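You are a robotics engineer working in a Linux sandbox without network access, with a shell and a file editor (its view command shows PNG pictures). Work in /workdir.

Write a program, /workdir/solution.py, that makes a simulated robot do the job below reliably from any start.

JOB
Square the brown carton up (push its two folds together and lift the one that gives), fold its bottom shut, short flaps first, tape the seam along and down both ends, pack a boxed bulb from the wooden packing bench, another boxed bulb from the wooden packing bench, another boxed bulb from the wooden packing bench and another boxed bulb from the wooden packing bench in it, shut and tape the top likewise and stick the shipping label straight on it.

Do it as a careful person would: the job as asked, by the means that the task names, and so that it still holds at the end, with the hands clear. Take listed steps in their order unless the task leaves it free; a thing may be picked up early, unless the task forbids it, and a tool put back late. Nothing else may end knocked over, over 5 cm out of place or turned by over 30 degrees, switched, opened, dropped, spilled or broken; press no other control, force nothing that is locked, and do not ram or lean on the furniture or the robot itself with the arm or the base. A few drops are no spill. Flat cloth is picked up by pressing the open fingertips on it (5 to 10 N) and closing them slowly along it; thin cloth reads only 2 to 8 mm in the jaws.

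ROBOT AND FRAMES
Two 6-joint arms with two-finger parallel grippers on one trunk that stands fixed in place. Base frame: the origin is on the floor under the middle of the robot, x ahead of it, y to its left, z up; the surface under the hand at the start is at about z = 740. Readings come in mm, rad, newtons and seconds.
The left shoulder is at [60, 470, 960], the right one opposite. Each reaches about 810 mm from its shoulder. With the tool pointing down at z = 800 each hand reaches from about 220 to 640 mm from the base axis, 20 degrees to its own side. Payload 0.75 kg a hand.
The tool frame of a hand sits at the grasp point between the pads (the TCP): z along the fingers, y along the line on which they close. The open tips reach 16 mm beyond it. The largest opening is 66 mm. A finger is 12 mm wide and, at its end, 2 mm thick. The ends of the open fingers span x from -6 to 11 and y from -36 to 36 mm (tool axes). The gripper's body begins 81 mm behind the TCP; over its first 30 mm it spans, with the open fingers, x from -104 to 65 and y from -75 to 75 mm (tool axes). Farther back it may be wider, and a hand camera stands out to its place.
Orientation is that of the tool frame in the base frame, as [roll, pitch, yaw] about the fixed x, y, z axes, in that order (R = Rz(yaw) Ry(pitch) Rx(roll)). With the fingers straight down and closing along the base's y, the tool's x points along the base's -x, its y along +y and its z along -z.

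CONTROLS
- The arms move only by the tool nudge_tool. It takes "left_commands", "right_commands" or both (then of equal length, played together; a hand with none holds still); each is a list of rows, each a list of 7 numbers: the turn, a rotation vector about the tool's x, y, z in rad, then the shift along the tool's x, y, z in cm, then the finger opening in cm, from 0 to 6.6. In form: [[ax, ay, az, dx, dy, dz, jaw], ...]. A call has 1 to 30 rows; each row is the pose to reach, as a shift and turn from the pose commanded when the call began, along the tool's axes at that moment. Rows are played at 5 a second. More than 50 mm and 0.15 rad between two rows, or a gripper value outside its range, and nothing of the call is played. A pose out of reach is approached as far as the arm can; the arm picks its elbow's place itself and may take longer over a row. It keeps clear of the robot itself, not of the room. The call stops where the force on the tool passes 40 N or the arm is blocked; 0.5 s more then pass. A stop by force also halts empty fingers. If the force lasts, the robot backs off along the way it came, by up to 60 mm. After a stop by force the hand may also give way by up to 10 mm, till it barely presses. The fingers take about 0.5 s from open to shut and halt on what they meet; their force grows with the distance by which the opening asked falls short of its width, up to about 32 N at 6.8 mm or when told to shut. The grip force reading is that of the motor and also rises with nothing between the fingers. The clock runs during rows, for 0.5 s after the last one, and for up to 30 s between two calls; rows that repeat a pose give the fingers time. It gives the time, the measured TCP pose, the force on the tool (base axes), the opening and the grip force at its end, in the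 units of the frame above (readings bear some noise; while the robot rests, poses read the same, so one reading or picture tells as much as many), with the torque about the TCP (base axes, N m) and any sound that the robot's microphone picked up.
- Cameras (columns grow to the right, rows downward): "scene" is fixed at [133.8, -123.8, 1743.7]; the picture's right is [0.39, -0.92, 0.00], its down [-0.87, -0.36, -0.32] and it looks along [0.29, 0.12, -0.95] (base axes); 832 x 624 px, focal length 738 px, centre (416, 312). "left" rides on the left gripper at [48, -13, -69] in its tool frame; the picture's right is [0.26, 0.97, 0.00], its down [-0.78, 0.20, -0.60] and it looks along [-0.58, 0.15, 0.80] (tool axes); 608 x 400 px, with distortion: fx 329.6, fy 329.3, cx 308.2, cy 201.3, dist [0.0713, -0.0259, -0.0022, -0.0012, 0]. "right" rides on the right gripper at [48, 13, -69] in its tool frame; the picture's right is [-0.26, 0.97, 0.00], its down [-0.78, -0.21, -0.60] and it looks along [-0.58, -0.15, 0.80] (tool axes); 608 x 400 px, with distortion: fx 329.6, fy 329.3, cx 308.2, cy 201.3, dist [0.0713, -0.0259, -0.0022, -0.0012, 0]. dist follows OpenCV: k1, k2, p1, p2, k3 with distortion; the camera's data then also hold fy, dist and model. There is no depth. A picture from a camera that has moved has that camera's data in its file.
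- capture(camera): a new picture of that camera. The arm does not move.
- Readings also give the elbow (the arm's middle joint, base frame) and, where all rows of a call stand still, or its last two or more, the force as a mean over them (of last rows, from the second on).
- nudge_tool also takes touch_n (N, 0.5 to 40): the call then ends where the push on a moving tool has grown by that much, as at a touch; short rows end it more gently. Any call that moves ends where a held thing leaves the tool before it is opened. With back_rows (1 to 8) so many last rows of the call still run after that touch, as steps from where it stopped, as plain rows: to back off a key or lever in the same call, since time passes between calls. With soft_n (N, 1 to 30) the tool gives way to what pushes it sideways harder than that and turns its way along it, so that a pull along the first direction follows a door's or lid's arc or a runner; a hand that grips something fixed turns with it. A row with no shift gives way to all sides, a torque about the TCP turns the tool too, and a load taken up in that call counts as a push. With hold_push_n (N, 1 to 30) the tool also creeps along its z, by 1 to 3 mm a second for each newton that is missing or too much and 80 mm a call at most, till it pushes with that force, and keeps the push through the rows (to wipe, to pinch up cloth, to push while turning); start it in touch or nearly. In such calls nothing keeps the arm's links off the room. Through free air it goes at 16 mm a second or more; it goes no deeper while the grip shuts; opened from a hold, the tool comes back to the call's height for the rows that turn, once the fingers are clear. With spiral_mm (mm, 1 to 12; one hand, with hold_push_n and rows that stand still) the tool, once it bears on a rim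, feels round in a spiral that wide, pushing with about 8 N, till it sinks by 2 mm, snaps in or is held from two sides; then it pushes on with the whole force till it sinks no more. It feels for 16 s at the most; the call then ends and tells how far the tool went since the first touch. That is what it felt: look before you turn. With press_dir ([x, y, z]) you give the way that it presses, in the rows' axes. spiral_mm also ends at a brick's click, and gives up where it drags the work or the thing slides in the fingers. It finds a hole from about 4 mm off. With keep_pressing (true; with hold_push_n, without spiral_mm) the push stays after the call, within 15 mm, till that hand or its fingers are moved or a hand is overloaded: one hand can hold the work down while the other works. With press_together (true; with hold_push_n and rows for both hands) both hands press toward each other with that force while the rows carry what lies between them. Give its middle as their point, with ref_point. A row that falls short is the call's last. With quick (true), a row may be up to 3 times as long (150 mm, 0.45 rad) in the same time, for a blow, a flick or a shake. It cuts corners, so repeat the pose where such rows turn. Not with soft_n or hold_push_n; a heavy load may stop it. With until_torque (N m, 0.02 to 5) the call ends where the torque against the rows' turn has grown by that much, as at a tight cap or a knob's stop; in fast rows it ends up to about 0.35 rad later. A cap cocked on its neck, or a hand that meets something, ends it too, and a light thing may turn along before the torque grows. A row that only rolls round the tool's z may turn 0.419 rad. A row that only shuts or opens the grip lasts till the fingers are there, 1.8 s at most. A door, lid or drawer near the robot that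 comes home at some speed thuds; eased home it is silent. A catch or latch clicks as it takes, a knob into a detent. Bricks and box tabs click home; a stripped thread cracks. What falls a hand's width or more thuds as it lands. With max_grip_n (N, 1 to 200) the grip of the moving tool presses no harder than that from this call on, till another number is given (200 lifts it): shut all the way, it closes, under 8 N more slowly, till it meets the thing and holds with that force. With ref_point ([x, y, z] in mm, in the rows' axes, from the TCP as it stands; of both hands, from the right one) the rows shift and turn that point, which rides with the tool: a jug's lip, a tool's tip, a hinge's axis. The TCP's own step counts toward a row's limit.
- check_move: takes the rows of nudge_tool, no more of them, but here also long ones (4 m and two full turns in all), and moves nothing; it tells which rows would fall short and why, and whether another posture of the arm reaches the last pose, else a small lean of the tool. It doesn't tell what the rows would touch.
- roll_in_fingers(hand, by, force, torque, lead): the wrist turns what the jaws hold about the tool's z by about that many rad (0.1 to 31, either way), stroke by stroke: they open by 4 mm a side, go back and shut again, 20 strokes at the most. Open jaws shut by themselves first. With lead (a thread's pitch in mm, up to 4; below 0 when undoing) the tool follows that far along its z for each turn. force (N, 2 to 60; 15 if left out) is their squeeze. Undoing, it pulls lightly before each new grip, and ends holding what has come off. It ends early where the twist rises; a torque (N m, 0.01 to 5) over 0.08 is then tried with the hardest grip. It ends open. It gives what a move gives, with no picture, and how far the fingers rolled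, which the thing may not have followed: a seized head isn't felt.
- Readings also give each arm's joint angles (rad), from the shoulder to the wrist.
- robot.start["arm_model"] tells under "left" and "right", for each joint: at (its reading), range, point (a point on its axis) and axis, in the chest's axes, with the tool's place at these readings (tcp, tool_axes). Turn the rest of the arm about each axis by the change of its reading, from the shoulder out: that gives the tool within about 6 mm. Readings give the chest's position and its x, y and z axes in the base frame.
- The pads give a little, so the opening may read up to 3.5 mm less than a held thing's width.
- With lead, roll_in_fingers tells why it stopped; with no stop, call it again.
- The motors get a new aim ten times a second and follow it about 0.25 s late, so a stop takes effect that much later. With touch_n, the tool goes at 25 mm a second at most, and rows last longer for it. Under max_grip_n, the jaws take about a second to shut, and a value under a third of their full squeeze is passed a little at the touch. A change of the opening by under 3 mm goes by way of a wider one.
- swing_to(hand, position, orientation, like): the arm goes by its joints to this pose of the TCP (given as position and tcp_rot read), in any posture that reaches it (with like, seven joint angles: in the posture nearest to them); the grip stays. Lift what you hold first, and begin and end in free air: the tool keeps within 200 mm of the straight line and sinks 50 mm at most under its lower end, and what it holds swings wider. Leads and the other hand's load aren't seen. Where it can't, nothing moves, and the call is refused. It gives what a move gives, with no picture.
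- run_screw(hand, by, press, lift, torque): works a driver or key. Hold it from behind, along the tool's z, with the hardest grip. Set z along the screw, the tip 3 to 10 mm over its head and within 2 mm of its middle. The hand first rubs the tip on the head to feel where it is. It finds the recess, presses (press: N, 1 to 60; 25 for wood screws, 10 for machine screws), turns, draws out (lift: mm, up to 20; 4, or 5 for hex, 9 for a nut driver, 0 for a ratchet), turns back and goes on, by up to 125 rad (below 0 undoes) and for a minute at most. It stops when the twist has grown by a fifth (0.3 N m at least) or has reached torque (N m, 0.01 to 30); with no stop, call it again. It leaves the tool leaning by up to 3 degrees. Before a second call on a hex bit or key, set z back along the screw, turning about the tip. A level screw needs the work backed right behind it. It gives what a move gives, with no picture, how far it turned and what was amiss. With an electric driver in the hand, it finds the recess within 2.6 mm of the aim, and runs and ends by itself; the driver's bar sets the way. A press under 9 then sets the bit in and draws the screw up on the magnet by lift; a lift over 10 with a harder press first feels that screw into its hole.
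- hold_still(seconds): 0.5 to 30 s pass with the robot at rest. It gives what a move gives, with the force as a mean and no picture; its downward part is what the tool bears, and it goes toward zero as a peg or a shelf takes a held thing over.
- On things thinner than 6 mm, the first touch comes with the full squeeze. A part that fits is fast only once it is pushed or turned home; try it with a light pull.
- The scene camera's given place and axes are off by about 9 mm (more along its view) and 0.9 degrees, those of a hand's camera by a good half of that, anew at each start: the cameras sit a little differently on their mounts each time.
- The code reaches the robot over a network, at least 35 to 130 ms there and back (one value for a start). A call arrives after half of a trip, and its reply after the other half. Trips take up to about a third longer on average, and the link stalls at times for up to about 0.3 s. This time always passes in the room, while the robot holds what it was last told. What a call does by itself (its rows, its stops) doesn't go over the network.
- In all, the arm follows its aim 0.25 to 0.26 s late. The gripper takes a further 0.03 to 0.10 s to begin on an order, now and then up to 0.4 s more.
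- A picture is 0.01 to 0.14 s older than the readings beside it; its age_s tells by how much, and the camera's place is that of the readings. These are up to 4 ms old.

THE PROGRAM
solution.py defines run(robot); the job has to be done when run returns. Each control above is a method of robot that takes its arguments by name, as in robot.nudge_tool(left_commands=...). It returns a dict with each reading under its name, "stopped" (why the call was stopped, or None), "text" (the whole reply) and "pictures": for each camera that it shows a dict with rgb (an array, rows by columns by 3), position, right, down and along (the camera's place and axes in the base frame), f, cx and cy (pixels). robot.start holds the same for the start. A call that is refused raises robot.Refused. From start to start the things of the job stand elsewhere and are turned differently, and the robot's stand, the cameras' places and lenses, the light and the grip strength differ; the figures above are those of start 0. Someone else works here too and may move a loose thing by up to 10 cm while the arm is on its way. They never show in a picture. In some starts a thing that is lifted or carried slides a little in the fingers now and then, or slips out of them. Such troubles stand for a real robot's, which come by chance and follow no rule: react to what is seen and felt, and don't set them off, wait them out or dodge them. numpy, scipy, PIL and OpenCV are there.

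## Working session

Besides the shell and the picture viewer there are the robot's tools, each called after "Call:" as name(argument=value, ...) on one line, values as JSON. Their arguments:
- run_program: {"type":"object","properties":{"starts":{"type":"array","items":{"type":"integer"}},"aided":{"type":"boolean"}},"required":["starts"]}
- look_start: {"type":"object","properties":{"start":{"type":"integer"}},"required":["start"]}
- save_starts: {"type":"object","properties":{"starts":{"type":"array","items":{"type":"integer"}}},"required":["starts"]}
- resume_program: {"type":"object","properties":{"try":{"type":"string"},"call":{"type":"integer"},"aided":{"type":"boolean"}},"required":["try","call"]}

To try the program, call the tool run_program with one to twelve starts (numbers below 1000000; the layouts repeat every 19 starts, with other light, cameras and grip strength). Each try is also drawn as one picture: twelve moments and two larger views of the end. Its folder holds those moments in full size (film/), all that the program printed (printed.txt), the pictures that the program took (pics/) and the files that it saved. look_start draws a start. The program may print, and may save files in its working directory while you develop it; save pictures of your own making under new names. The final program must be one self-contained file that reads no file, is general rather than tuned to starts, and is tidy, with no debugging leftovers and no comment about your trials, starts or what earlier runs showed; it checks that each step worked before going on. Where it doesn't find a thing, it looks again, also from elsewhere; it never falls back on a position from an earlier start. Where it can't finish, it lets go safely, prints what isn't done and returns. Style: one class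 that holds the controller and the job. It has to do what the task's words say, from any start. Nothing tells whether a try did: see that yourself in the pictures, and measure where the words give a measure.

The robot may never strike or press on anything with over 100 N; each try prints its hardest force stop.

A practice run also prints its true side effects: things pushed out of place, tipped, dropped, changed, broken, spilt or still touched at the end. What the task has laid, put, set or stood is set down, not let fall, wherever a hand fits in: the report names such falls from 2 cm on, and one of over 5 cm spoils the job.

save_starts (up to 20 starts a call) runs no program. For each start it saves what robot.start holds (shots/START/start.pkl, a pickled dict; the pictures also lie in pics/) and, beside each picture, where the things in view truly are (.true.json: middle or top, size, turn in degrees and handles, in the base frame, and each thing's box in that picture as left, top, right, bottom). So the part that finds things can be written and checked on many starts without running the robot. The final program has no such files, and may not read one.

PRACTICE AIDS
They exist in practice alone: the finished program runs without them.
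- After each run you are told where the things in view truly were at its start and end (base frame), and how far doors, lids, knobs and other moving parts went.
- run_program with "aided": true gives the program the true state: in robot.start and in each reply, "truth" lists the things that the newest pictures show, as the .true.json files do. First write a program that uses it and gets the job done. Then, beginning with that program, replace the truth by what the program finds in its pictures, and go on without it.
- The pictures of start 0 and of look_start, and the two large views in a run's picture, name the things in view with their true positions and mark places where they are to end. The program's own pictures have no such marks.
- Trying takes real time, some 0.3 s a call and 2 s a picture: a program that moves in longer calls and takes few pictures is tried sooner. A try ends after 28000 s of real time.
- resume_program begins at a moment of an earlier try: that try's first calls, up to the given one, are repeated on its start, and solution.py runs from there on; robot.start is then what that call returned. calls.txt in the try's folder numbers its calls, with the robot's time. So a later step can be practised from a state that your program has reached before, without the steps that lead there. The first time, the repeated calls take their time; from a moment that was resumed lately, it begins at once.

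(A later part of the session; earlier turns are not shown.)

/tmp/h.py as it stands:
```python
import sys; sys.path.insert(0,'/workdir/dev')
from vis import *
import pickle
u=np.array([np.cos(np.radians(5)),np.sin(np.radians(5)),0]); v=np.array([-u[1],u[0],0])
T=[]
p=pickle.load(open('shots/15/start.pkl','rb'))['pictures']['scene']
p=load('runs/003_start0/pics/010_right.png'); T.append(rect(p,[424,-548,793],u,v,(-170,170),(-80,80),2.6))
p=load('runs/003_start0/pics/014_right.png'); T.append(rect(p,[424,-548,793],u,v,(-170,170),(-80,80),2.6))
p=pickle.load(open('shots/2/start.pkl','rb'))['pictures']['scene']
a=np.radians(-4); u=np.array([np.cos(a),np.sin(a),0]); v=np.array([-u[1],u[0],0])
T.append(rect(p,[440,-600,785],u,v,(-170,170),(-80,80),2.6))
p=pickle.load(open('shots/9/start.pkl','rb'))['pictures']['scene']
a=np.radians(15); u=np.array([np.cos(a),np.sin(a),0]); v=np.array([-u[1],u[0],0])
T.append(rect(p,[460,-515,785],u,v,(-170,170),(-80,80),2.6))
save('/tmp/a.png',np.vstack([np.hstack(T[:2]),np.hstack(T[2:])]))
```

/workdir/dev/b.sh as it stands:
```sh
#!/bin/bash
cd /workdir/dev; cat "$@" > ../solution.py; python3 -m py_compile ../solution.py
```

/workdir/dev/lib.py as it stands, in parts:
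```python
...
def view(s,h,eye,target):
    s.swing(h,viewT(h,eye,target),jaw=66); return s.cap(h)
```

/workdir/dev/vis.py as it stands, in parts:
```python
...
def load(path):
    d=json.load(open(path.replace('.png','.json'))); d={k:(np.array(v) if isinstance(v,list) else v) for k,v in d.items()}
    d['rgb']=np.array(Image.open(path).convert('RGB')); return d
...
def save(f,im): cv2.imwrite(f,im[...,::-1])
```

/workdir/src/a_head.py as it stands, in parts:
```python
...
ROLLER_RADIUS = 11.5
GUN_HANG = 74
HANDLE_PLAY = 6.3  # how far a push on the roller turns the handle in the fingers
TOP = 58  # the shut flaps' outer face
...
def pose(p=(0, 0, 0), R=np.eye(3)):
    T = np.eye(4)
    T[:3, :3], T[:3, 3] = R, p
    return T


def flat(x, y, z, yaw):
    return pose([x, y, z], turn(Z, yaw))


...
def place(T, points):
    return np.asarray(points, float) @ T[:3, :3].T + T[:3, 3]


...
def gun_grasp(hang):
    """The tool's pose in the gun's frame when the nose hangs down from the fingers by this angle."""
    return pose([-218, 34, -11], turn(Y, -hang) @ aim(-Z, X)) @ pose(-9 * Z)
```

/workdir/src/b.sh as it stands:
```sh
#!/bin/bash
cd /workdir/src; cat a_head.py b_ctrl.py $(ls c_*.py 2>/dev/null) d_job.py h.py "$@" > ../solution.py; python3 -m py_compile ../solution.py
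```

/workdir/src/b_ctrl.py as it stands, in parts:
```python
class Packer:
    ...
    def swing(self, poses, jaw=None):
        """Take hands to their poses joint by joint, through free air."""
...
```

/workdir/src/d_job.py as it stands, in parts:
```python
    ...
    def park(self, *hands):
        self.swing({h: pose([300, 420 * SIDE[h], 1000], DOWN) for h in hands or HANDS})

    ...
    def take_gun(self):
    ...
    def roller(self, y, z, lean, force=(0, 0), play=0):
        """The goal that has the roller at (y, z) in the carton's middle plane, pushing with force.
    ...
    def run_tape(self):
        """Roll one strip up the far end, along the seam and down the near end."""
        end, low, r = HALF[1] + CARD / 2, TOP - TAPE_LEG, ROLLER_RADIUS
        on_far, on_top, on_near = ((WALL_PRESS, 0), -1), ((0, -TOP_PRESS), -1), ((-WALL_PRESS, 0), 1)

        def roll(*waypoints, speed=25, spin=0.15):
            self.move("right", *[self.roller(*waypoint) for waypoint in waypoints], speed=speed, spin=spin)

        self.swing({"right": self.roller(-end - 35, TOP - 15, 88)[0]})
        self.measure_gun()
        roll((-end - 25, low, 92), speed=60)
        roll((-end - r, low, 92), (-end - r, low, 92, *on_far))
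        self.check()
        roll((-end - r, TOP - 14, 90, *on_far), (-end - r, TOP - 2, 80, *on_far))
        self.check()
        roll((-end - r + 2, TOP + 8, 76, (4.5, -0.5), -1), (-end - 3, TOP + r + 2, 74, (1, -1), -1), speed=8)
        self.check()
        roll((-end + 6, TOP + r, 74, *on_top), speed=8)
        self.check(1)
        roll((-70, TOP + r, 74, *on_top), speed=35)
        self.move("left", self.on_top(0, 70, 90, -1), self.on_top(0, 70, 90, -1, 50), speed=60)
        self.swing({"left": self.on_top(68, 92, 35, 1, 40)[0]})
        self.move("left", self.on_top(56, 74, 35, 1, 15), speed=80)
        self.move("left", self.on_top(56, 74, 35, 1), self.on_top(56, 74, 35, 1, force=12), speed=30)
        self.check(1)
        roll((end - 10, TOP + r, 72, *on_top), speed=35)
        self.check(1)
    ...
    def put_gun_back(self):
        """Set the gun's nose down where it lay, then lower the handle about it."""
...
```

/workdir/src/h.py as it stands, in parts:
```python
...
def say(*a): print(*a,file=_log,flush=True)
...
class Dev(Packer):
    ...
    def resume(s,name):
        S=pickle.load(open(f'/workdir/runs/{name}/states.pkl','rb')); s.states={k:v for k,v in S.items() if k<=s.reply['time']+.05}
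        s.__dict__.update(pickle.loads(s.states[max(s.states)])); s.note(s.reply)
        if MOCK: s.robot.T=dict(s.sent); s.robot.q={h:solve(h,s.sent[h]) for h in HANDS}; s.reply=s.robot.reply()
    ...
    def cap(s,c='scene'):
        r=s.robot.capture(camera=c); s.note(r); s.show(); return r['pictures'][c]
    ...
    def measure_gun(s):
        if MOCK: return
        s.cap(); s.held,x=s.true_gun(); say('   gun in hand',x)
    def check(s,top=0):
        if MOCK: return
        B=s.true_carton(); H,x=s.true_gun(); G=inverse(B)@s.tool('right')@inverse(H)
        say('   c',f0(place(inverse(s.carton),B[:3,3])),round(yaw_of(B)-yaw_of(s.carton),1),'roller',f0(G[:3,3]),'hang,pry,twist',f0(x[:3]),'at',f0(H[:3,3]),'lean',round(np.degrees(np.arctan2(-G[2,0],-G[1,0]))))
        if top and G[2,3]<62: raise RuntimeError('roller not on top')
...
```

```bash
cd /workdir/src && python3 - <<'E'
d=open('d_job.py').read()
d=d.replace('''        self.swing({"right": self.roller(-end - 35, TOP - 15, 88)[0]})
        self.measure_gun()
''','''        self.held = gun_grasp(GUN_HANG - 10)
        self.swing({"right": self.roller(-end - 35, TOP - 15, 88)[0]})
        self.measure_gun()
''')
d=d.replace('''(-end - 3, TOP + r + 2, 74, (1, -1), -1), speed=8)
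        self.check()
        roll((-end + 6, TOP + r, 74, *on_top), speed=8)''','''(-end - 3, TOP + r + 2, 74, (1, -1), -1),
             (-end + 8, TOP + r + 1, 74, (1, -2), -1), speed=10)
        self.check()
        roll((-end + 9, TOP + r, 74, *on_top), speed=8)''')
open('d_job.py','w').write(d)
a=open('a_head.py').read().replace("GUN_HANG = 74","GUN_HANG = 72")
open('a_head.py','w').write(a)
E
cat > t1.py <<'E'
def go(s):
    s.resume('059_start10'); s.QUIET=True
    G=flat(424,-448,769,5); s.gun=G@pose([142,-51,0])
    s.take_gun()
    s.run_tape(); s.put_gun_back(); s.park(); s.cap(); say(s.truth.get('red tape gun'))
    for h,y in (('left',1),('right',-1)):
        s.view(h,place(s.carton,[-60*y if y>0 else -120,y*260,130]),place(s.carton,[0,y*120,30]))
E
./b.sh t1.py; sed -n 143,160p ../runs/059*/calls.txt
```

```text
143 276.6 s nudge_tool
144 283.3 s nudge_tool
145 284.6 s nudge_tool
146 286.5 s nudge_tool
147 288.9 s nudge_tool
148 291.4 s nudge_tool
149 292.9 s nudge_tool
150 299.7 s nudge_tool
151 300.7 s nudge_tool
152 300.8 s capture
153 302.3 s nudge_tool
154 305.8 s nudge_tool
155 305.9 s capture
156 312.6 s nudge_tool
157 314.4 s nudge_tool
158 316.9 s nudge_tool
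159 318.4 s nudge_tool
160 323.2 s nudge_tool
```

Call:
resume_program(try="059_start10", call=155, aided=true)

```text
start 10: the program ran to its end; ended at 441 s after 53 calls; force stops 0; side effects: none; picture: runs/060_start10/film.png
truly, at the start (base frame, mm): brown carton middle [390.0, -40.0, 742.0], turned -90.0 degrees; boxed bulb middle [467.0, 173.0, 764.0], turned 148.0 degrees; brown carton inside top [340.0, -40.0, 823.0], turned -90.0 degrees; boxed bulb middle [309.0, 265.0, 764.0], turned -4.0 degrees; boxed bulb middle [435.0, 264.0, 764.0], turned 5.0 degrees; boxed bulb middle [303.0, 170.0, 764.0], turned 3.0 degrees; shipping label middle [575.0, 215.0, 815.0], turned -90.0 degrees; brown carton left bottom flap middle [298.0, 0.0, 748.0], turned to 0.0 degrees (shut 90.0, open 0.0); brown carton front bottom flap middle [294.0, -40.0, 742.0], turned to 0.0 degrees (shut 90.0, open 0.0); label feeder middle [601.0, 215.0, 777.0], turned -90.0 degrees; brown carton left wall middle [390.0, 0.0, 748.0], turned to 2.0 degrees (shut 90.0, open 0.0); brown carton back bottom flap middle [294.0, -200.0, 751.0], turned to 0.0 degrees (shut 90.0, open 0.0); brown carton back wall middle [390.0, -200.0, 751.0], turned to 178.0 degrees (shut 90.0, open 0.0); brown carton left top flap middle [482.0, 0.0, 748.0], turned to 0.0 degrees (shut 90.0, open 0.0); brown carton front top flap middle [486.0, -40.0, 742.0], turned to 0.0 degrees (shut 90.0, open 0.0); brown carton back top flap middle [486.0, -200.0, 751.0], turned to 0.0 degrees (shut 90.0, open 0.0)
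truly, at the end (base frame, mm): brown carton middle [306.0, -273.0, 876.0], turned -44.0 degrees; boxed bulb middle [275.0, 376.0, 764.0], turned 88.0 degrees; brown carton inside top [363.0, -214.0, 926.0], turned -44.0 degrees; boxed bulb middle [420.0, 376.0, 764.0], turned 89.0 degrees; boxed bulb middle [491.0, 377.0, 764.0], turned -94.0 degrees; boxed bulb middle [348.0, 374.0, 764.0], turned 89.0 degrees; shipping label middle [575.0, 215.0, 815.0], turned -90.0 degrees; brown carton left wall middle [275.0, -129.0, 876.0], turned to 90.0 degrees (shut 90.0, open 0.0); brown carton left bottom flap middle [304.0, -158.0, 928.0], turned to 90.0 degrees (shut 90.0, open 0.0); brown carton right wall middle [451.0, -298.0, 876.0], turned to 90.0 degrees (shut 90.0, open 0.0); brown carton right bottom flap middle [421.0, -270.0, 928.0], turned to 90.0 degrees (shut 90.0, open 0.0); brown carton left top flap middle [275.0, -130.0, 784.0], turned to 0.9 degrees (shut 90.0, open 0.0); red tape gun middle [428.0, -443.0, 769.0], turned 10.0 degrees; brown carton front bottom flap middle [334.0, -244.0, 932.0], turned to 90.2 degrees (shut 90.0, open 0.0); brown carton right top flap middle [450.0, -298.0, 784.0], turned to 1.2 degrees (shut 90.0, open 0.0); brown carton back bottom flap middle [391.0, -184.0, 932.0], turned to 90.3 degrees (shut 90.0, open 0.0)
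truly, parts that move: brown carton left bottom flap turns from 90 (shut) to 0 (open) degrees: 0 at the start, 0 to 90 on the way, 90 at the end; brown carton front bottom flap turns from 90 (shut) to 0 (open) degrees: 0 at the start, 0 to 90.3 on the way, 90.2 at the end; brown carton left wall turns from 90 (shut) to 0 (open) degrees: 2 at the start, 2 to 90 on the way, 90 at the end; brown carton back bottom flap turns from 90 (shut) to 0 (open) degrees: 0 at the start, 0 to 90.3 on the way, 90.3 at the end; brown carton back wall turns from 90 (shut) to 0 (open) degrees: 178 at the start, 90 to 178 on the way, 90 at the end; brown carton left top flap turns from 90 (shut) to 0 (open) degrees: 0 at the start, 0 to 1 on the way, 0.9 at the end; brown carton front top flap turns from 90 (shut) to 0 (open) degrees: 0 at the start, -0.7 to 2.1 on the way, 1.6 at the end; brown carton back top flap turns from 90 (shut) to 0 (open) degrees: 0 at the start, 0 to 0 on the way, 0 at the end
```

```bash
cd /workdir; grep -v "^t[0-9]" runs/060*/log.txt | grep -v "T:" | cut -c1-170; python3 dev/m.py last 2 1 - left right
```

```text
   gun in hand [  73.89   -0.29   -0.05 -227.54   33.38  -10.08]
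   >> heard: rip
   c [-3 0 0] -0.3 roller [6 -137 2] hang,pry,twist [75 -8 0] at [-229 34 -10] lean 91
   >> heard: rip, rip
   c [-2 3 3] -0.2 roller [8 -136 46] hang,pry,twist [75 -8 0] at [-230 34 -10] lean 80
   >> heard: rip
   c [-2 0 0] -0.2 roller [9 -111 69] hang,pry,twist [75 -6 1] at [-229 37 -10] lean 74
   c [-2 0 0] -0.2 roller [7 -111 69] hang,pry,twist [75 -6 0] at [-230 35 -10] lean 74
   >> heard: rip
   c [-3 1 0] -0.0 roller [3 -72 69] hang,pry,twist [74 -6 -1] at [-230 34 -11] lean 74
   >> heard: rip, rip, rip, rip
   c [-3 1 0] -0.0 roller [3 98 68] hang,pry,twist [74 -6 0] at [-230 34 -11] lean 71
   >> heard: rip
   c [-3 1 0] -0.0 roller [3 156 59] hang,pry,twist [75 1 1] at [-231 33 -11] lean 79
   c [-3 1 0] -0.0 roller [6 133 56] hang,pry,twist [75 1 0] at [-231 33 -12] lean 56
   >> heard: rip
   c [-3 1 0] -0.0 roller [12 135 49] hang,pry,twist [76 9 0] at [-232 33 -12] lean 56
   >> heard: rip, rip
   c [-2 0 0] -0.2 roller [9 136 -1] hang,pry,twist [76 9 0] at [-232 33 -11] lean 43
   >> heard: snap
   c [-2 0 0] -0.0 roller [7 141 3] hang,pry,twist [74 8 -3] at [-232 32 -12] lean 61
{'name': 'red tape gun', 'centre': [428.0, -443.0, 769.0], 'size': [307.0, 125.0, 58.0], 'yaw': 10.0, 'tilt': 0, 'foot_top_z': [740.0, 798.0], 'handles': [[339.0, -476.0,
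(1216, 400)
```

View /tmp/m.png

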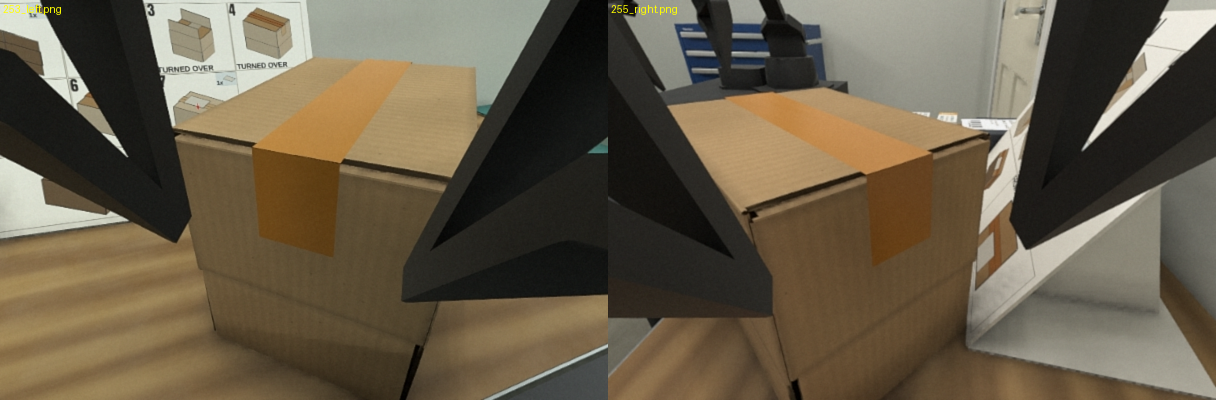

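```bash
cd /workdir; cat dev/layouts.py | head -40; python3 - <<'E'
from PIL import Image
W=Image.new('RGB',(4*416,5*312))
for k in range(19):
    W.paste(Image.fromarray(__import__('pickle').load(open(f'/workdir/shots/{k}/start.pkl','rb'))['pictures']['scene']['rgb']).resize((416,312),Image.LANCZOS),(k%4*416,k//4*312))
W.save('/tmp/m1.png')
E
python3 dev/m.py 019 2 1 - scene
```

```text
import pickle, json, glob, numpy as np, cv2
def things(k):
    out={}; bulbs=[]
    for f in glob.glob(f'/workdir/shots/{k}/pics/*.true.json'):
        T=json.load(open(f)); T=T if isinstance(T,list) else T.get('things',T)
        for t in T:
            if t['name']=='boxed bulb':
                if all(b['centre']!=t['centre'] for b in bulbs): bulbs.append(t)
            else: out[t['name'].replace('brown carton ','')]=t
    return out,bulbs
if __name__=='__main__':
    S=.3; W,H=int(1300*S),int(620*S); im=np.full((H*5,W*4,3),255,'u1')
    for k in range(19):
        o,b=things(k); t0=im[(k//4)*H:(k//4+1)*H,(k%4)*W:(k%4+1)*W]
        def px(p): return np.int32(np.stack([(500-p[...,1])*S,(820-p[...,0])*S],-1))
        def box(c,sz,yaw,col):
            a=np.radians(yaw); u=np.array([np.cos(a),np.sin(a)]); v=np.array([-u[1],u[0]])
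            P=np.array([np.array(c[:2])+u*i*sz[0]/2+v*j*sz[1]/2 for i,j in((1,1),(1,-1),(-1,-1),(-1,1))]); cv2.polylines(t0,[px(P)],True,col,1,cv2.LINE_AA)
        for y in range(-800,501,100): cv2.line(t0,tuple(px(np.array([200,y]))),tuple(px(np.array([820,y]))),(225,225,225) if y else (150,150,150))
        for x in range(200,801,100): cv2.line(t0,tuple(px(np.array([x,-800]))),tuple(px(np.array([x,500]))),(225,225,225))
        lw=o.get('left wall',o.get('back wall')); yaw=np.degrees(np.arctan2(-lw['axis'][1],-lw['axis'][0]))-90
        u=np.array([np.cos(np.radians(yaw)),np.sin(np.radians(yaw))]); c=np.array(lw['centre'][:2])+(120 if 'left wall' in o else -80)*u
        box(c,(400,272),yaw,(0,90,160))
        for t in b: box(t['centre'],t['size'],t['yaw'],(0,160,0))
        for n,col in(('label feeder',(90,0,0)),('carton leaflet',(0,0,0)),('red tape gun',(0,0,255)),('shipping label',(200,100,0))):
            if n in o: box(o[n]['centre'],o[n]['size'],o[n]['yaw'],col)
        cv2.putText(t0,str(k),(3,14),0,.5,(0,0,0))
        g=o.get('red tape gun',{}); print(k,'carton',c.round(),round(yaw),'leaf',o.get('carton leaflet',{}).get('centre'),o.get('carton leaflet',{}).get('yaw'),'gun',g.get('centre'),g.get('yaw'),'feeder',o.get('label feeder',{}).get('centre'),o.get('label feeder',{}).get('yaw'),len(b))
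    cv2.imwrite('/tmp/m.png',im)
(832, 624)
```

View /tmp/m1.png

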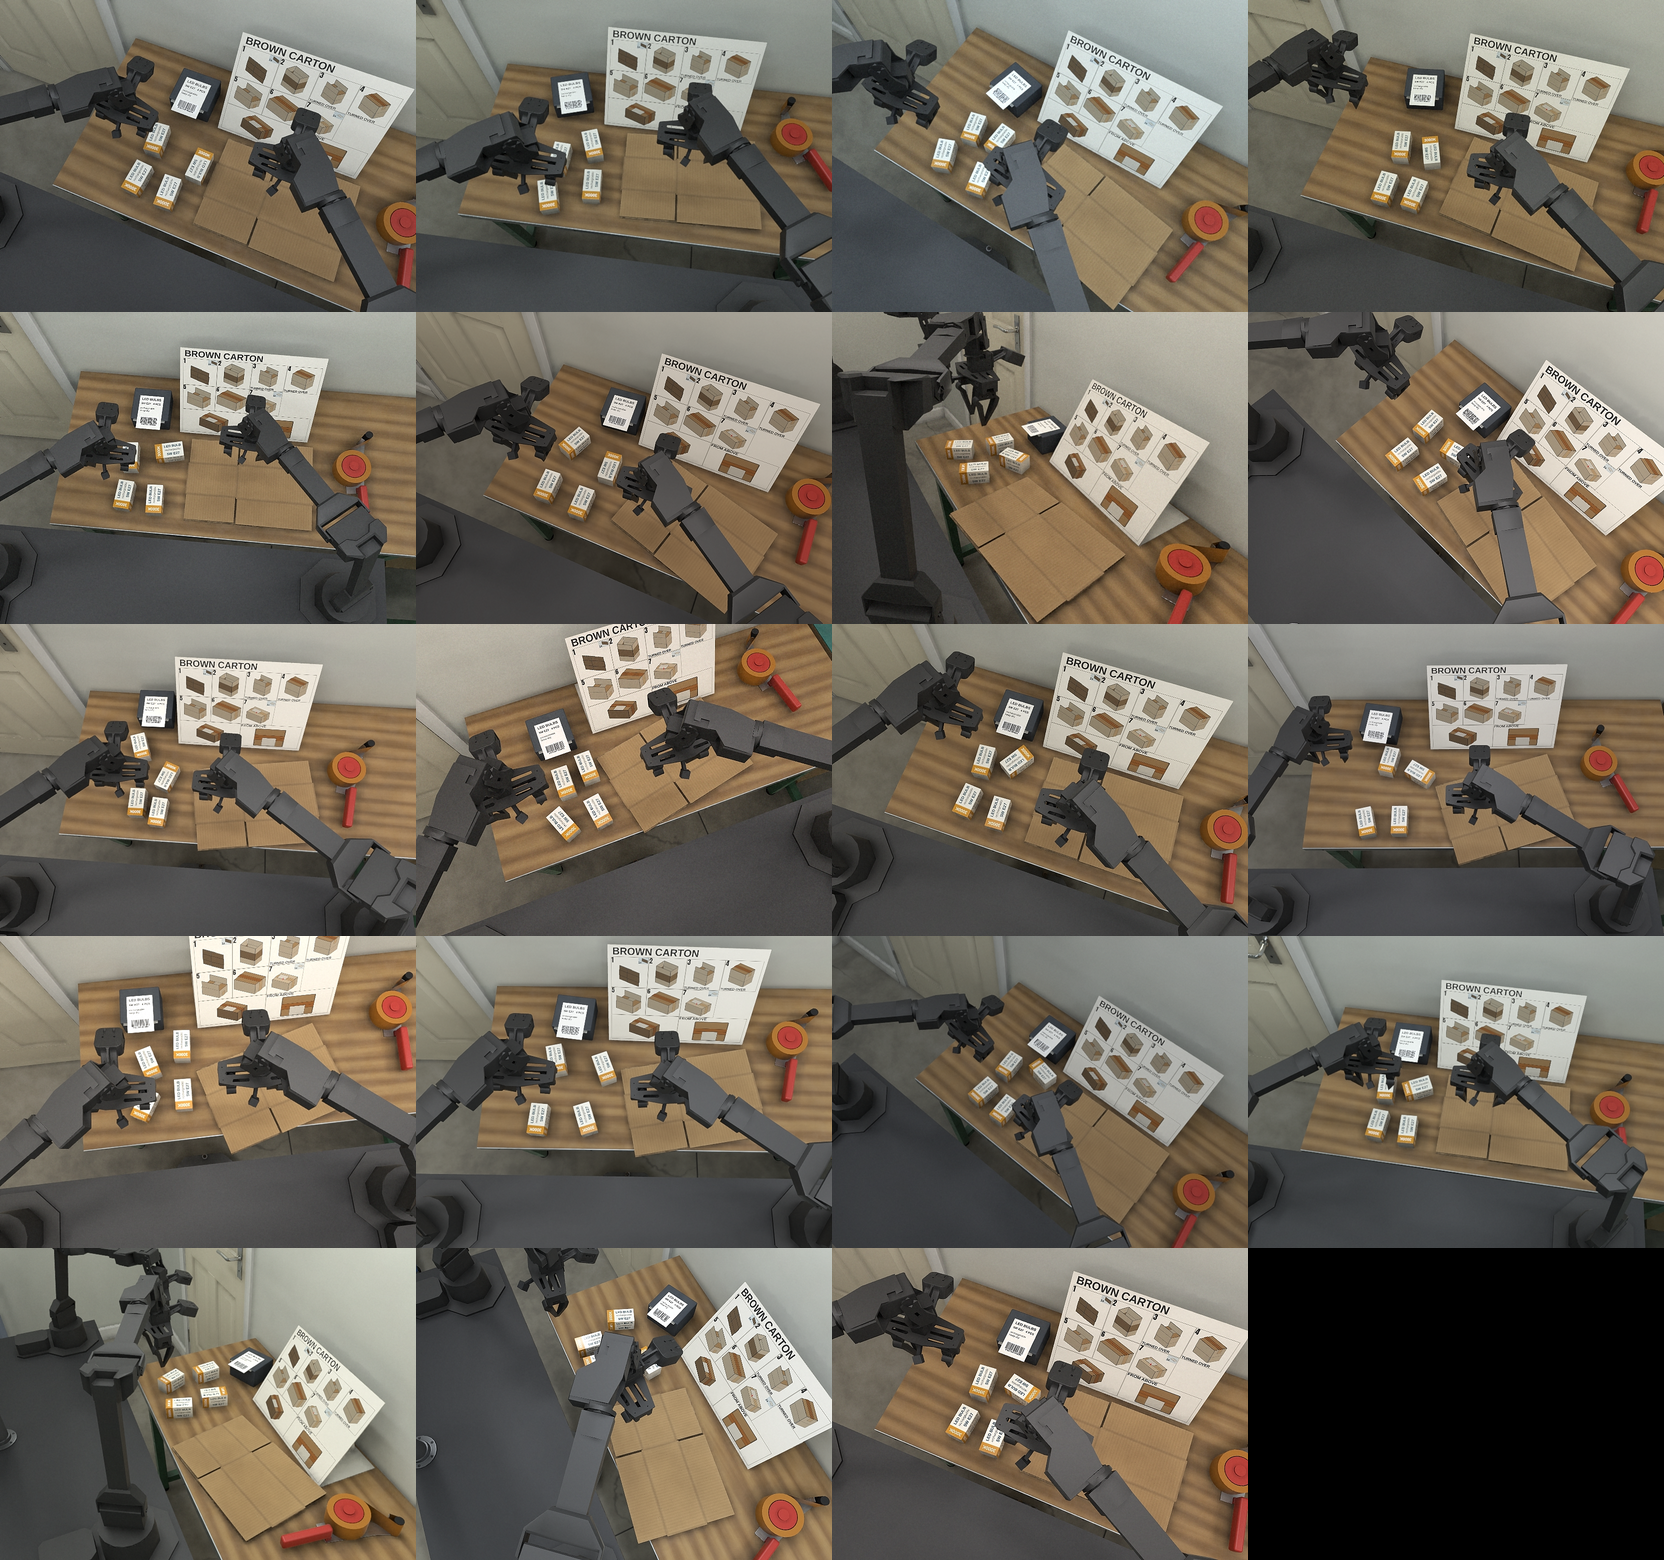

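```bash
cd /workdir/dev; python3 layouts.py | cut -c1-170; cp /tmp/m.png /tmp/m1.png; cd ..; python3 dev/m.py 038 3 0.8 - left; cat dev/fitcam.py dev/fitmodel.py
```

```text
0 carton [ 390. -220.] -90 leaf [642.0, -190.0, 873.0] -90.0 gun None None feeder [601.0, 115.0, 777.0] -90.0 4
1 carton [ 447. -308.] -88 leaf [692.0, -240.0, 873.0] -90.0 gun None None feeder None None 4
2 carton [ 403. -310.] -100 leaf None None gun None None feeder [634.0, 73.0, 777.0] -104.0 4
3 carton [ 425. -177.] -97 leaf None None gun None None feeder [688.0, 197.0, 777.0] -77.0 4
4 carton [ 390. -220.] -90 leaf [642.0, -190.0, 873.0] -90.0 gun None None feeder None None 4
5 carton [ 406. -176.] -107 leaf [692.0, -140.0, 873.0] -90.0 gun None None feeder None None 4
6 carton [ 385. -278.] -84 leaf None None gun None None feeder None None 4
7 carton [ 373. -204.] -103 leaf [647.0, -188.0, 873.0] -90.0 gun None None feeder None None 4
8 carton [ 396. -188.] -82 leaf [694.0, -125.0, 873.0] -90.0 gun None None feeder None None 4
9 carton [ 422. -183.] -78 leaf None None gun None None feeder [615.0, 141.0, 777.0] -89.0 4
10 carton [ 390. -120.] -90 leaf None None gun None None feeder [601.0, 215.0, 777.0] -90.0 4
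11 carton [ 387. -199.] -74 leaf None None gun None None feeder [671.0, 212.0, 777.0] -98.0 4
12 carton [ 383. -236.] -74 leaf None None gun None None feeder [655.0, 134.0, 777.0] -91.0 4
13 carton [ 404. -196.] -80 leaf [692.0, -153.0, 873.0] -92.0 gun None None feeder None None 4
14 carton [ 440. -170.] -90 leaf None None gun None None feeder [651.0, 165.0, 777.0] -90.0 4
15 carton [ 390. -220.] -90 leaf None None gun None None feeder [601.0, 115.0, 777.0] -90.0 4
16 carton [ 430. -307.] -80 leaf None None gun None None feeder [655.0, 109.0, 777.0] -67.0 4
17 carton [ 390. -273.] -99 leaf None None gun None None feeder None None 4
18 carton [ 390. -220.] -90 leaf None None gun None None feeder [601.0, 115.0, 777.0] -90.0 4
(1458, 640)
exec(open('/workdir/dev/fitarm.py').read().replace("__name__=='__main__'","0"))
from scipy.ndimage import map_coordinates
def rect(c,yaw,x0,x1,y0,y1,z,step=6):
    C=np.array([[x0,y0,0],[x1,y0,0],[x1,y1,0],[x0,y1,0]])@turn(Z,yaw).T+[c[0],c[1],z]; P=[];Tn=[]
    for a,b in zip(C,np.roll(C,-1,0)):
        n=int(np.linalg.norm(b-a)/step); P+=[a+(b-a)*(k+.5)/n for k in range(n)]; Tn+=[unit(b-a)]*n
    return np.array(P),np.array(Tn)
def model(things):
    M=[]
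    for t in things:
        if t['name']=='boxed bulb': M.append(rect(t['centre'],t['yaw'],-44,44,-24,24,788))
        if t['name']=='shipping label': M.append(rect(t['centre'],t['yaw'],-38,38,-57,57,815))
        if t['name']=='brown carton left wall': pass
        if t['name']=='brown carton back wall':
            yaw=[x for x in things if x['name']=='brown carton inside'][0]['yaw']+90
            M.append(rect(t['centre'],yaw,-136,136,-121,281,749,10))
    return np.vstack([m[0] for m in M]),np.vstack([m[1] for m in M])
def proj(C,K,P):
    p=at(inv(C),P); return p[:,:2]/np.maximum(p[:,2:],1)*[K[0,0],K[1,1]]+K[:2,2]
def fit(img,pic,P,Tn):
    K=np.array([[pic['f'],0,pic['cx']],[0,pic.get('fy',pic['f']),pic['cy']],[0,0,1]])
    if 'dist' in pic: img=cv2.undistort(img,K,np.array(pic['dist']))
    R=np.column_stack([pic['right'],pic['down'],pic['along']]); U,_,V=np.linalg.svd(R); C=pose(pic['position'],U@V)
    g=cv2.GaussianBlur(img.astype(np.float32),(0,0),1.0); dark=cv2.dilate((g.max(2)<55).astype(np.uint8),np.ones((7,7)))>0
    gx=cv2.Sobel(g,cv2.CV_32F,1,0)/8; gy=cv2.Sobel(g,cv2.CV_32F,0,1)/8; gx[dark]=0; gy[dark]=0
    H,W=dark.shape
    def strength(u,n):
        i=np.clip(np.round(u[...,1]).astype(int),0,H-1); j=np.clip(np.round(u[...,0]).astype(int),0,W-1)
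        ok=(u[...,0]>2)&(u[...,0]<W-3)&(u[...,1]>2)&(u[...,1]<H-3)
        return np.linalg.norm(gx[i,j]*n[...,:1]+gy[i,j]*n[...,1:],axis=-1)*ok
    def normals(C):
        u=proj(C,K,P); d=proj(C,K,P+Tn)-u; d/=np.linalg.norm(d,axis=1)[:,None]+1e-9; return u,d[:,::-1]*[1,-1]
    bestv=(-1,)
    for rz in np.arange(-7,7.1,1):
        u,n=normals(C@pose(R=turn(Z,rz))); m=(u[:,0]>-40)&(u[:,0]<W+40)&(u[:,1]>-40)&(u[:,1]<H+40); u,n=u[m][::2],n[m][::2]
        S=np.stack(np.meshgrid(np.arange(-40,41,2),np.arange(-40,41,2)),-1).reshape(-1,1,2)
        sc=np.minimum(strength(u+S,n[None]),12).sum(1); k=sc.argmax()
        if sc[k]>bestv[0]: bestv=(sc[k],rz,S[k,0])
    x=np.r_[bestv[2][1]/K[0,0],-bestv[2][0]/K[0,0],rad(bestv[1]),0,0,0]
    mk=lambda x:C@pose(x[3:],Rot.from_rotvec(x[:3]).as_matrix())
    for w in (8,6,4,3,2):
        u,n=normals(mk(x)); o=np.arange(-w,w+.1,.5)
        s=strength(u[:,None]+o[None,:,None]*n[:,None],np.repeat(n[:,None],len(o),1)); m=s.max(1)>4
        wgt=np.maximum(s-s.max(1,keepdims=True)*.75,0); tg=u+((wgt*o).sum(1)/(wgt.sum(1)+1e-9))[:,None]*n
        f=lambda x:np.r_[((proj(mk(x),K,P[m])-tg[m])*n[m]).sum(1),x[3:]/15]
        r=least_squares(f,x,loss='cauchy',f_scale=max(w/4,.7),x_scale=[.01]*3+[3]*3); x=r.x
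    cov=np.linalg.inv(r.jac.T@r.jac)
    for p in proj(C,K,P): cv2.circle(img,tuple(int(v) for v in np.clip(p,-9,999)),1,(255,0,0),-1)
    for p in proj(mk(x),K,P): cv2.circle(img,tuple(int(v) for v in np.clip(p,-9,999)),1,(0,255,0),-1)
    return C,mk(x),(np.abs(r.fun)<1).sum(),np.sqrt(np.diag(cov)),img
if __name__=='__main__':
  RES={}; ims=[]
  for st in (0,10,3):
    P,Tn=model(json.load(open(f'/workdir/shots/{st}/pics/000_scene.true.json'))['things'])
    for h in HANDS:
        fs=sorted(glob.glob(f'/workdir/runs/050_start{st}/pics/*_{h}.png'))[1:]; RES[st,h]=[]
        for f,D in zip(fs,DATA[st,h]):
            img=cv2.imread(f); C,C2,n,sd,img=fit(img,D[6]['pictures'][h],P,Tn); Tm=D[5]
            T2=C2@inv(C)@Tm; RES[st,h].append((D[4],Tm,T2,n,sd,D[0]))
            if st==0: print(st,h,n,'dp',(T2[:3,3]-Tm[:3,3]).round(0),'rot tool',np.degrees(rotvec(Tm[:3,:3].T@T2[:3,:3])).round(1),'sd',sd[3:].round(1)); ims.append(cv2.resize(img,None,fx=.5,fy=.5,interpolation=cv2.INTER_AREA))
  pickle.dump(RES,open('/tmp/res.pkl','wb'))
  cv2.imwrite('/tmp/m.png',np.vstack([np.hstack(ims[i:i+4]) for i in (0,4,14,18)]))
exec(open('/workdir/dev/fitcam.py').read().replace("__name__=='__main__'","0").replace("return C,mk(x),(np.abs(r.fun)<1).sum(),np.sqrt(np.diag(cov)),img","k=np.abs(r.fun[:-3])<1.5; return C,mk(x),K,P[m][k],tg[m][k],n[m][k]"))
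if not os.path.exists('/tmp/edges.pkl'):
    E={}
    for st in (0,10,3):
        P,Tn=model(json.load(open(f'/workdir/shots/{st}/pics/000_scene.true.json'))['things'])
        for h in HANDS:
            fs=sorted(glob.glob(f'/workdir/runs/050_start{st}/pics/*_{h}.png'))[1:]
            E[st,h]=[fit(cv2.imread(f),D[6]['pictures'][h],P,Tn) for f,D in zip(fs,DATA[st,h])]
    pickle.dump(E,open('/tmp/edges.pkl','wb'))
E=pickle.load(open('/tmp/edges.pkl','rb'))
def true(h,D,x):
    q=D[4]; g=D[3]@[1,1,1.]
    return fk(h,q+x[:6]+x[12:18]*g+x[18:24]*np.tanh(g/.01)+x[24:30]*np.tanh(D[0]/.01))[0]
SC=np.r_[[.03]*6,[.01]*3,[4]*3,[.05]*6,[.02]*6,[.02]*6]
for (st,h),Es in E.items():
    Ds=DATA[st,h]
    for name,use in (('off',range(12)),):
        use=list(use)
        def f(y,split=False):
            x=np.zeros(30); x[use]=y*SC[use]; o=[]
            for D,(C,C2,K,P,tg,n) in zip(Ds,Es):
                Ct=true(h,D,x)@inv(D[5])@C@pose(x[9:12],Rot.from_rotvec(x[6:9]).as_matrix())
                o.append(((proj(Ct,K,P)-tg)*n).sum(1))
            return o if split else np.r_[np.concatenate(o)*.3,y]
        r=least_squares(f,np.zeros(len(use)),loss='soft_l1',f_scale=1); x=np.zeros(30); x[use]=r.x*SC[use]
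        print(st,h,name,'med px',np.array([np.sqrt((o**2).mean()) for o in f(r.x,True)]).round(1))
        if name in('off',): print('     off',(x[:6]*1000).round(),'cam',(x[6:9]*1000).round(),x[9:12].round(),'flex',(x[12:18]*1000).round(),'lg',(x[18:24]*1000).round(),'dir',(x[24:]*1000).round())
```

View /tmp/m1.png

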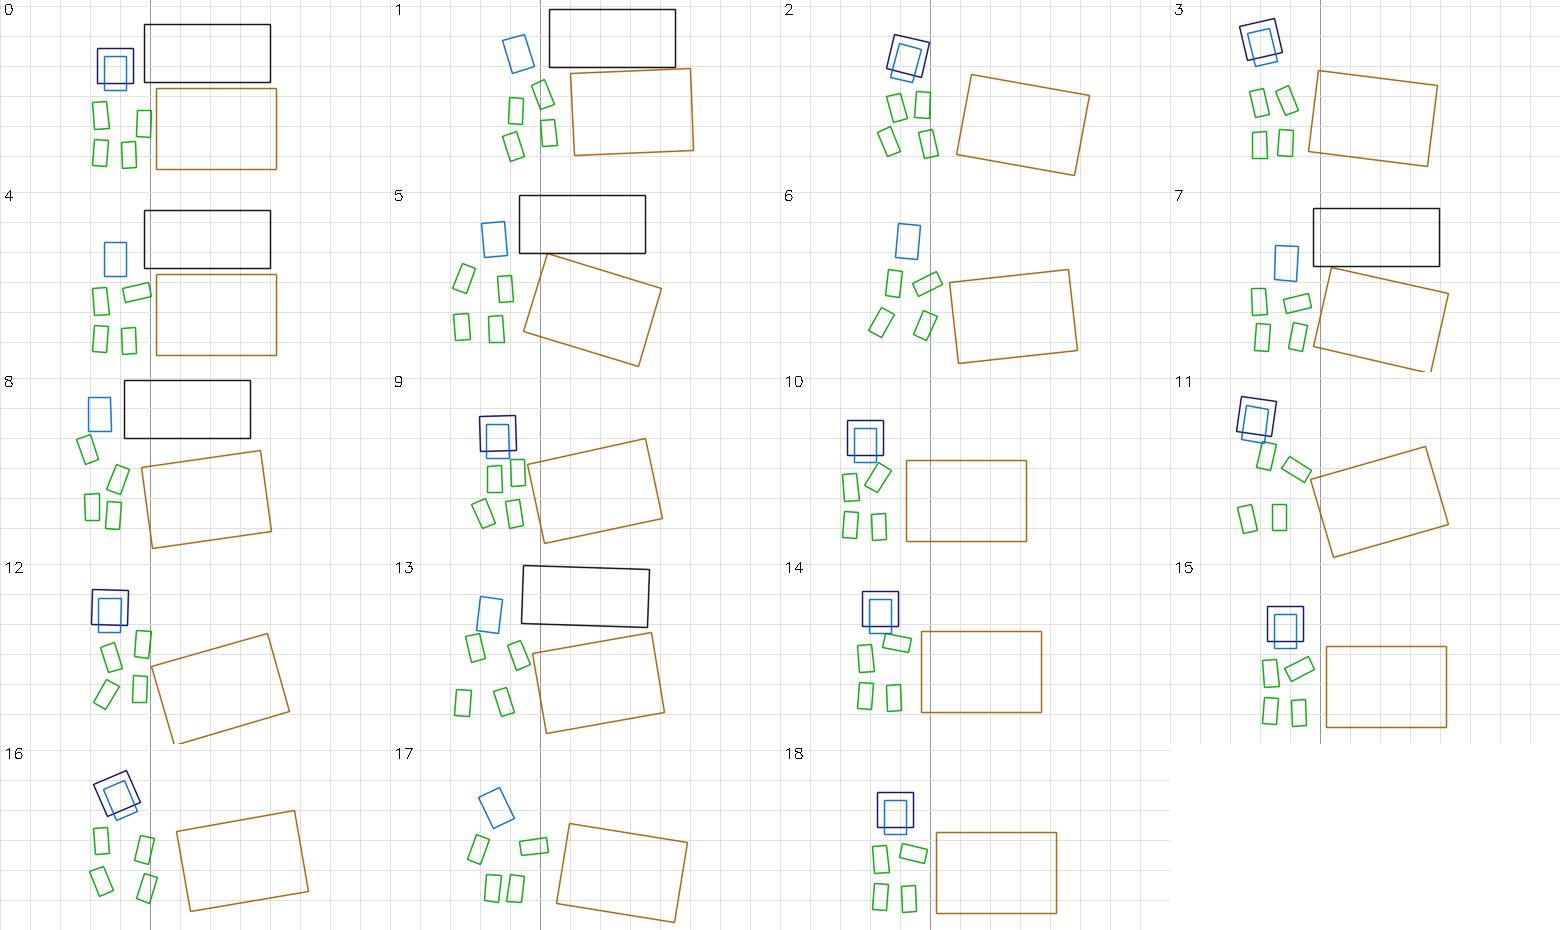

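```bash
cd /workdir; python3 - <<'E'
from PIL import Image
import glob
a=Image.open('shots/10/pics/000_scene.png') if glob.glob('shots/10/pics/000_scene.png') else None
fs=sorted(glob.glob('runs/019*/pics/*scene.png'))+sorted(glob.glob('runs/020*/pics/*scene.png'))[:1]; print(fs)
import pickle
W=Image.new('RGB',(1500,620))
for i,(k,box) in enumerate(((6,(180,0,420,260)),(14,(190,60,430,320)))):
    W.paste(Image.fromarray(pickle.load(open(f'shots/{k}/start.pkl','rb'))['pictures']['scene']['rgb']).crop(box).resize((480,520),Image.LANCZOS),(i*480,0))
W.paste(Image.open(fs[0]).crop((0,150,540,624)),(960,0)); W.save('/tmp/m1.png')
E
```

```text
['runs/019_start10/pics/064_scene.png', 'runs/020_start10/pics/066_scene.png']
```

View /tmp/m1.png

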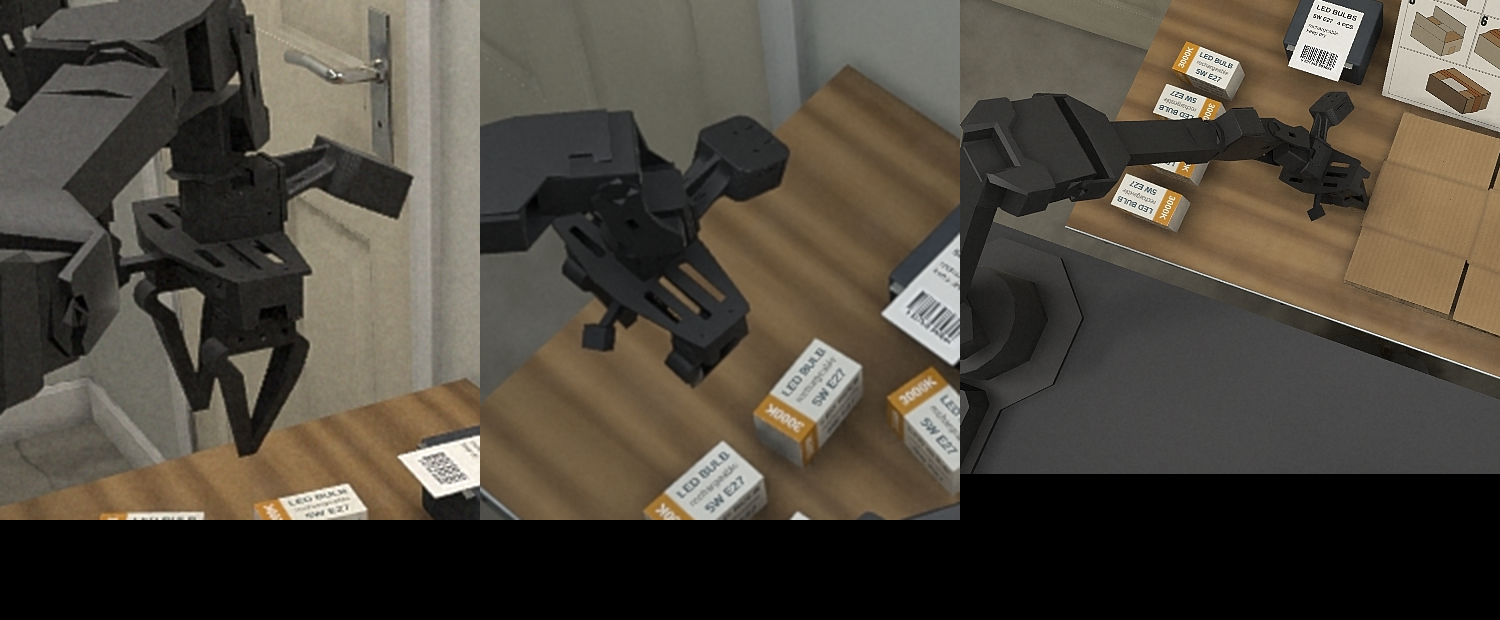

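```bash
cd /workdir; ls runs | tail -3; grep -n "^def run" -A45 runs/018*/solution.py | tail -50; cat runs/020*/log.txt | cut -c1-140 | tail -42
```

```text
058_start10
059_start10
060_start10
148:def run(robot):
149-    s=Base(robot)
150-    s.both([pose([300,400,980],DOWN)],[pose([300,-420,980],DOWN)],speed=240)
151-    s.cap()
152-    bulbs=sorted([t for t in s.tr if t['name']=='boxed bulb'],key=lambda t:-t['centre'][1])
153-    spots=[(275,385),(420,385),(350,385),(495,385)]
154-    bulbs.sort(key=lambda t:t['centre'][0])
155-    spots=[(275,380),(347,380),(419,380),(491,380)]
156-    for b,sp in zip(bulbs,spots):
157-        yaw=(b['yaw']+90)%180-90
158-        R=turn(Z,yaw)@DOWN; p=np.array([*b['centre'][:2],776.])
159-        R2=turn(Z,90)@DOWN
160-        s.move('left',pose(p+[0,0,70],R),jaw=66,speed=240)
161-        s.move('left',pose(p,R),speed=120)
162-        s.grip('left',0,max_grip_n=8)
163-        q=np.array([*sp,776.])
164-        s.move('left',pose(p+[0,0,70],R),pose(q+[0,0,70],R2),pose(q+[0,0,10],R2),speed=200)
165-        s.move('left',pose(q-[0,0,15],R2),touch_n=3)
166-        s.grip('left',62,max_grip_n=200)
167-        s.move('left',pose(q+[0,0,70],R2))
168-    s.cap()
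169-    say('== squaring')
170-    A=np.array([385,80,740.]); C=A-[0,400,0]
171-    RL=aim([0,-np.tan(rad(42)),-1],-X); RR=aim([0,np.tan(rad(12)),-1],-X)
172-    s.both([tip(A+[0,20,110],RL),tip(A+[0,20,25],RL)],[tip(C+[0,-25,100],RR),tip(C+[0,-25,25],RR)],jaw={'left':0,'right':0})
173-    s.move('left',tip(A+[0,20,-20],RL),speed=20,touch_n=3)
174-    s.move('right',tip(C+[0,-25,-20],RR),speed=20,touch_n=3)
175-    s.zl=tipof(s.now('left'))[2]; s.zr=tipof(s.now('right'))[2]; say(s.zl,s.zr)
176-    s.keep()
t102.8 l p[383 95 761] e[17 26 -5] F[1 14 0] j0.0
t102.8 r p[382 -306 822] e[5 -28 -8] F[0 -14 2] j0.0
   T: bbf=0 btf=0 carton[394, -38, 742] y-91 t0 fbf=0 gun[424, -448, 769] y5 t0 label[575, 215, 815] y-90 t0 lbf=0 ltf=0 lw=26
t106.0 l p[383 96 760] e[11 18 -3] F[1 9 0] j0.0
t106.0 r p[383 -247 890] e[9 -22 2] F[-5 -13 13] j0.0
   T: carton[395, -37, 742] y-90 t0 ftf=0 lw=56
t109.1 l p[384 97 759] e[9 15 -2] F[1 8 -0] j0.0
t109.1 r p[380 -158 919] e[10 -9 13] F[-2 -8 16] j0.0
   T: lw=90
   T: rbf=0 rtf=0
t110.8 l p[384 98 758] e[-0 2 2] F[1 -0 1] j0.0
t110.8 r p[381 -157 919] e[11 -6 23] F[-3 -7 22] j0.0
   T: carton[395, -38, 742] y-90 t0
t112.3 l p[377 128 758] e[-8 -8 2] F[1 -4 2] j0.0
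   T: lw=91
t113.7 l p[382 247 834] e[-2 1 -3] F[2 -1 -2] j0.0
   T: lw=92
t115.9 r p[372 -107 889] e[1 -5 0] F[-2 -5 2] j0.0
   T: carton[394, -31, 742] y-91 t0 lw=113
t118.2 r p[374 -60 863] e[1 -4 -2] F[-3 -5 1] j0.0
   T: carton[396, -28, 742] y-91 t0 lw=132
t120.7 r p[386 -28 856] e[0 0 0] F[0 3 3] j0.0
   T: btf=-4 carton[409, -1, 743] y-91 t1 fbf=2 ltf=8 lw=135
   STOP stopped in row 10 (right hand): the force on the tool passed its limit at 41 N (
t123.1 r p[380 -72 868] e[-0 1 -10] F[2 4 -1] j0.0
   T: btf=-1 carton[406, 0, 742] y-91 t0 fbf=1 ltf=1 lw=120
t125.0 r p[378 -121 895] e[-2 2 -7] F[2 4 -1] j0.0
   T: lw=99
t126.8 r p[378 -178 900] e[-3 -0 -7] F[2 3 -1] j0.0
   T: lw=86
t128.7 r p[380 -232 888] e[-1 1 -5] F[2 3 -2] j0.0
t129.9 r p[382 -291 928] e[-0 2 -5] F[3 2 -1] j0.0
```

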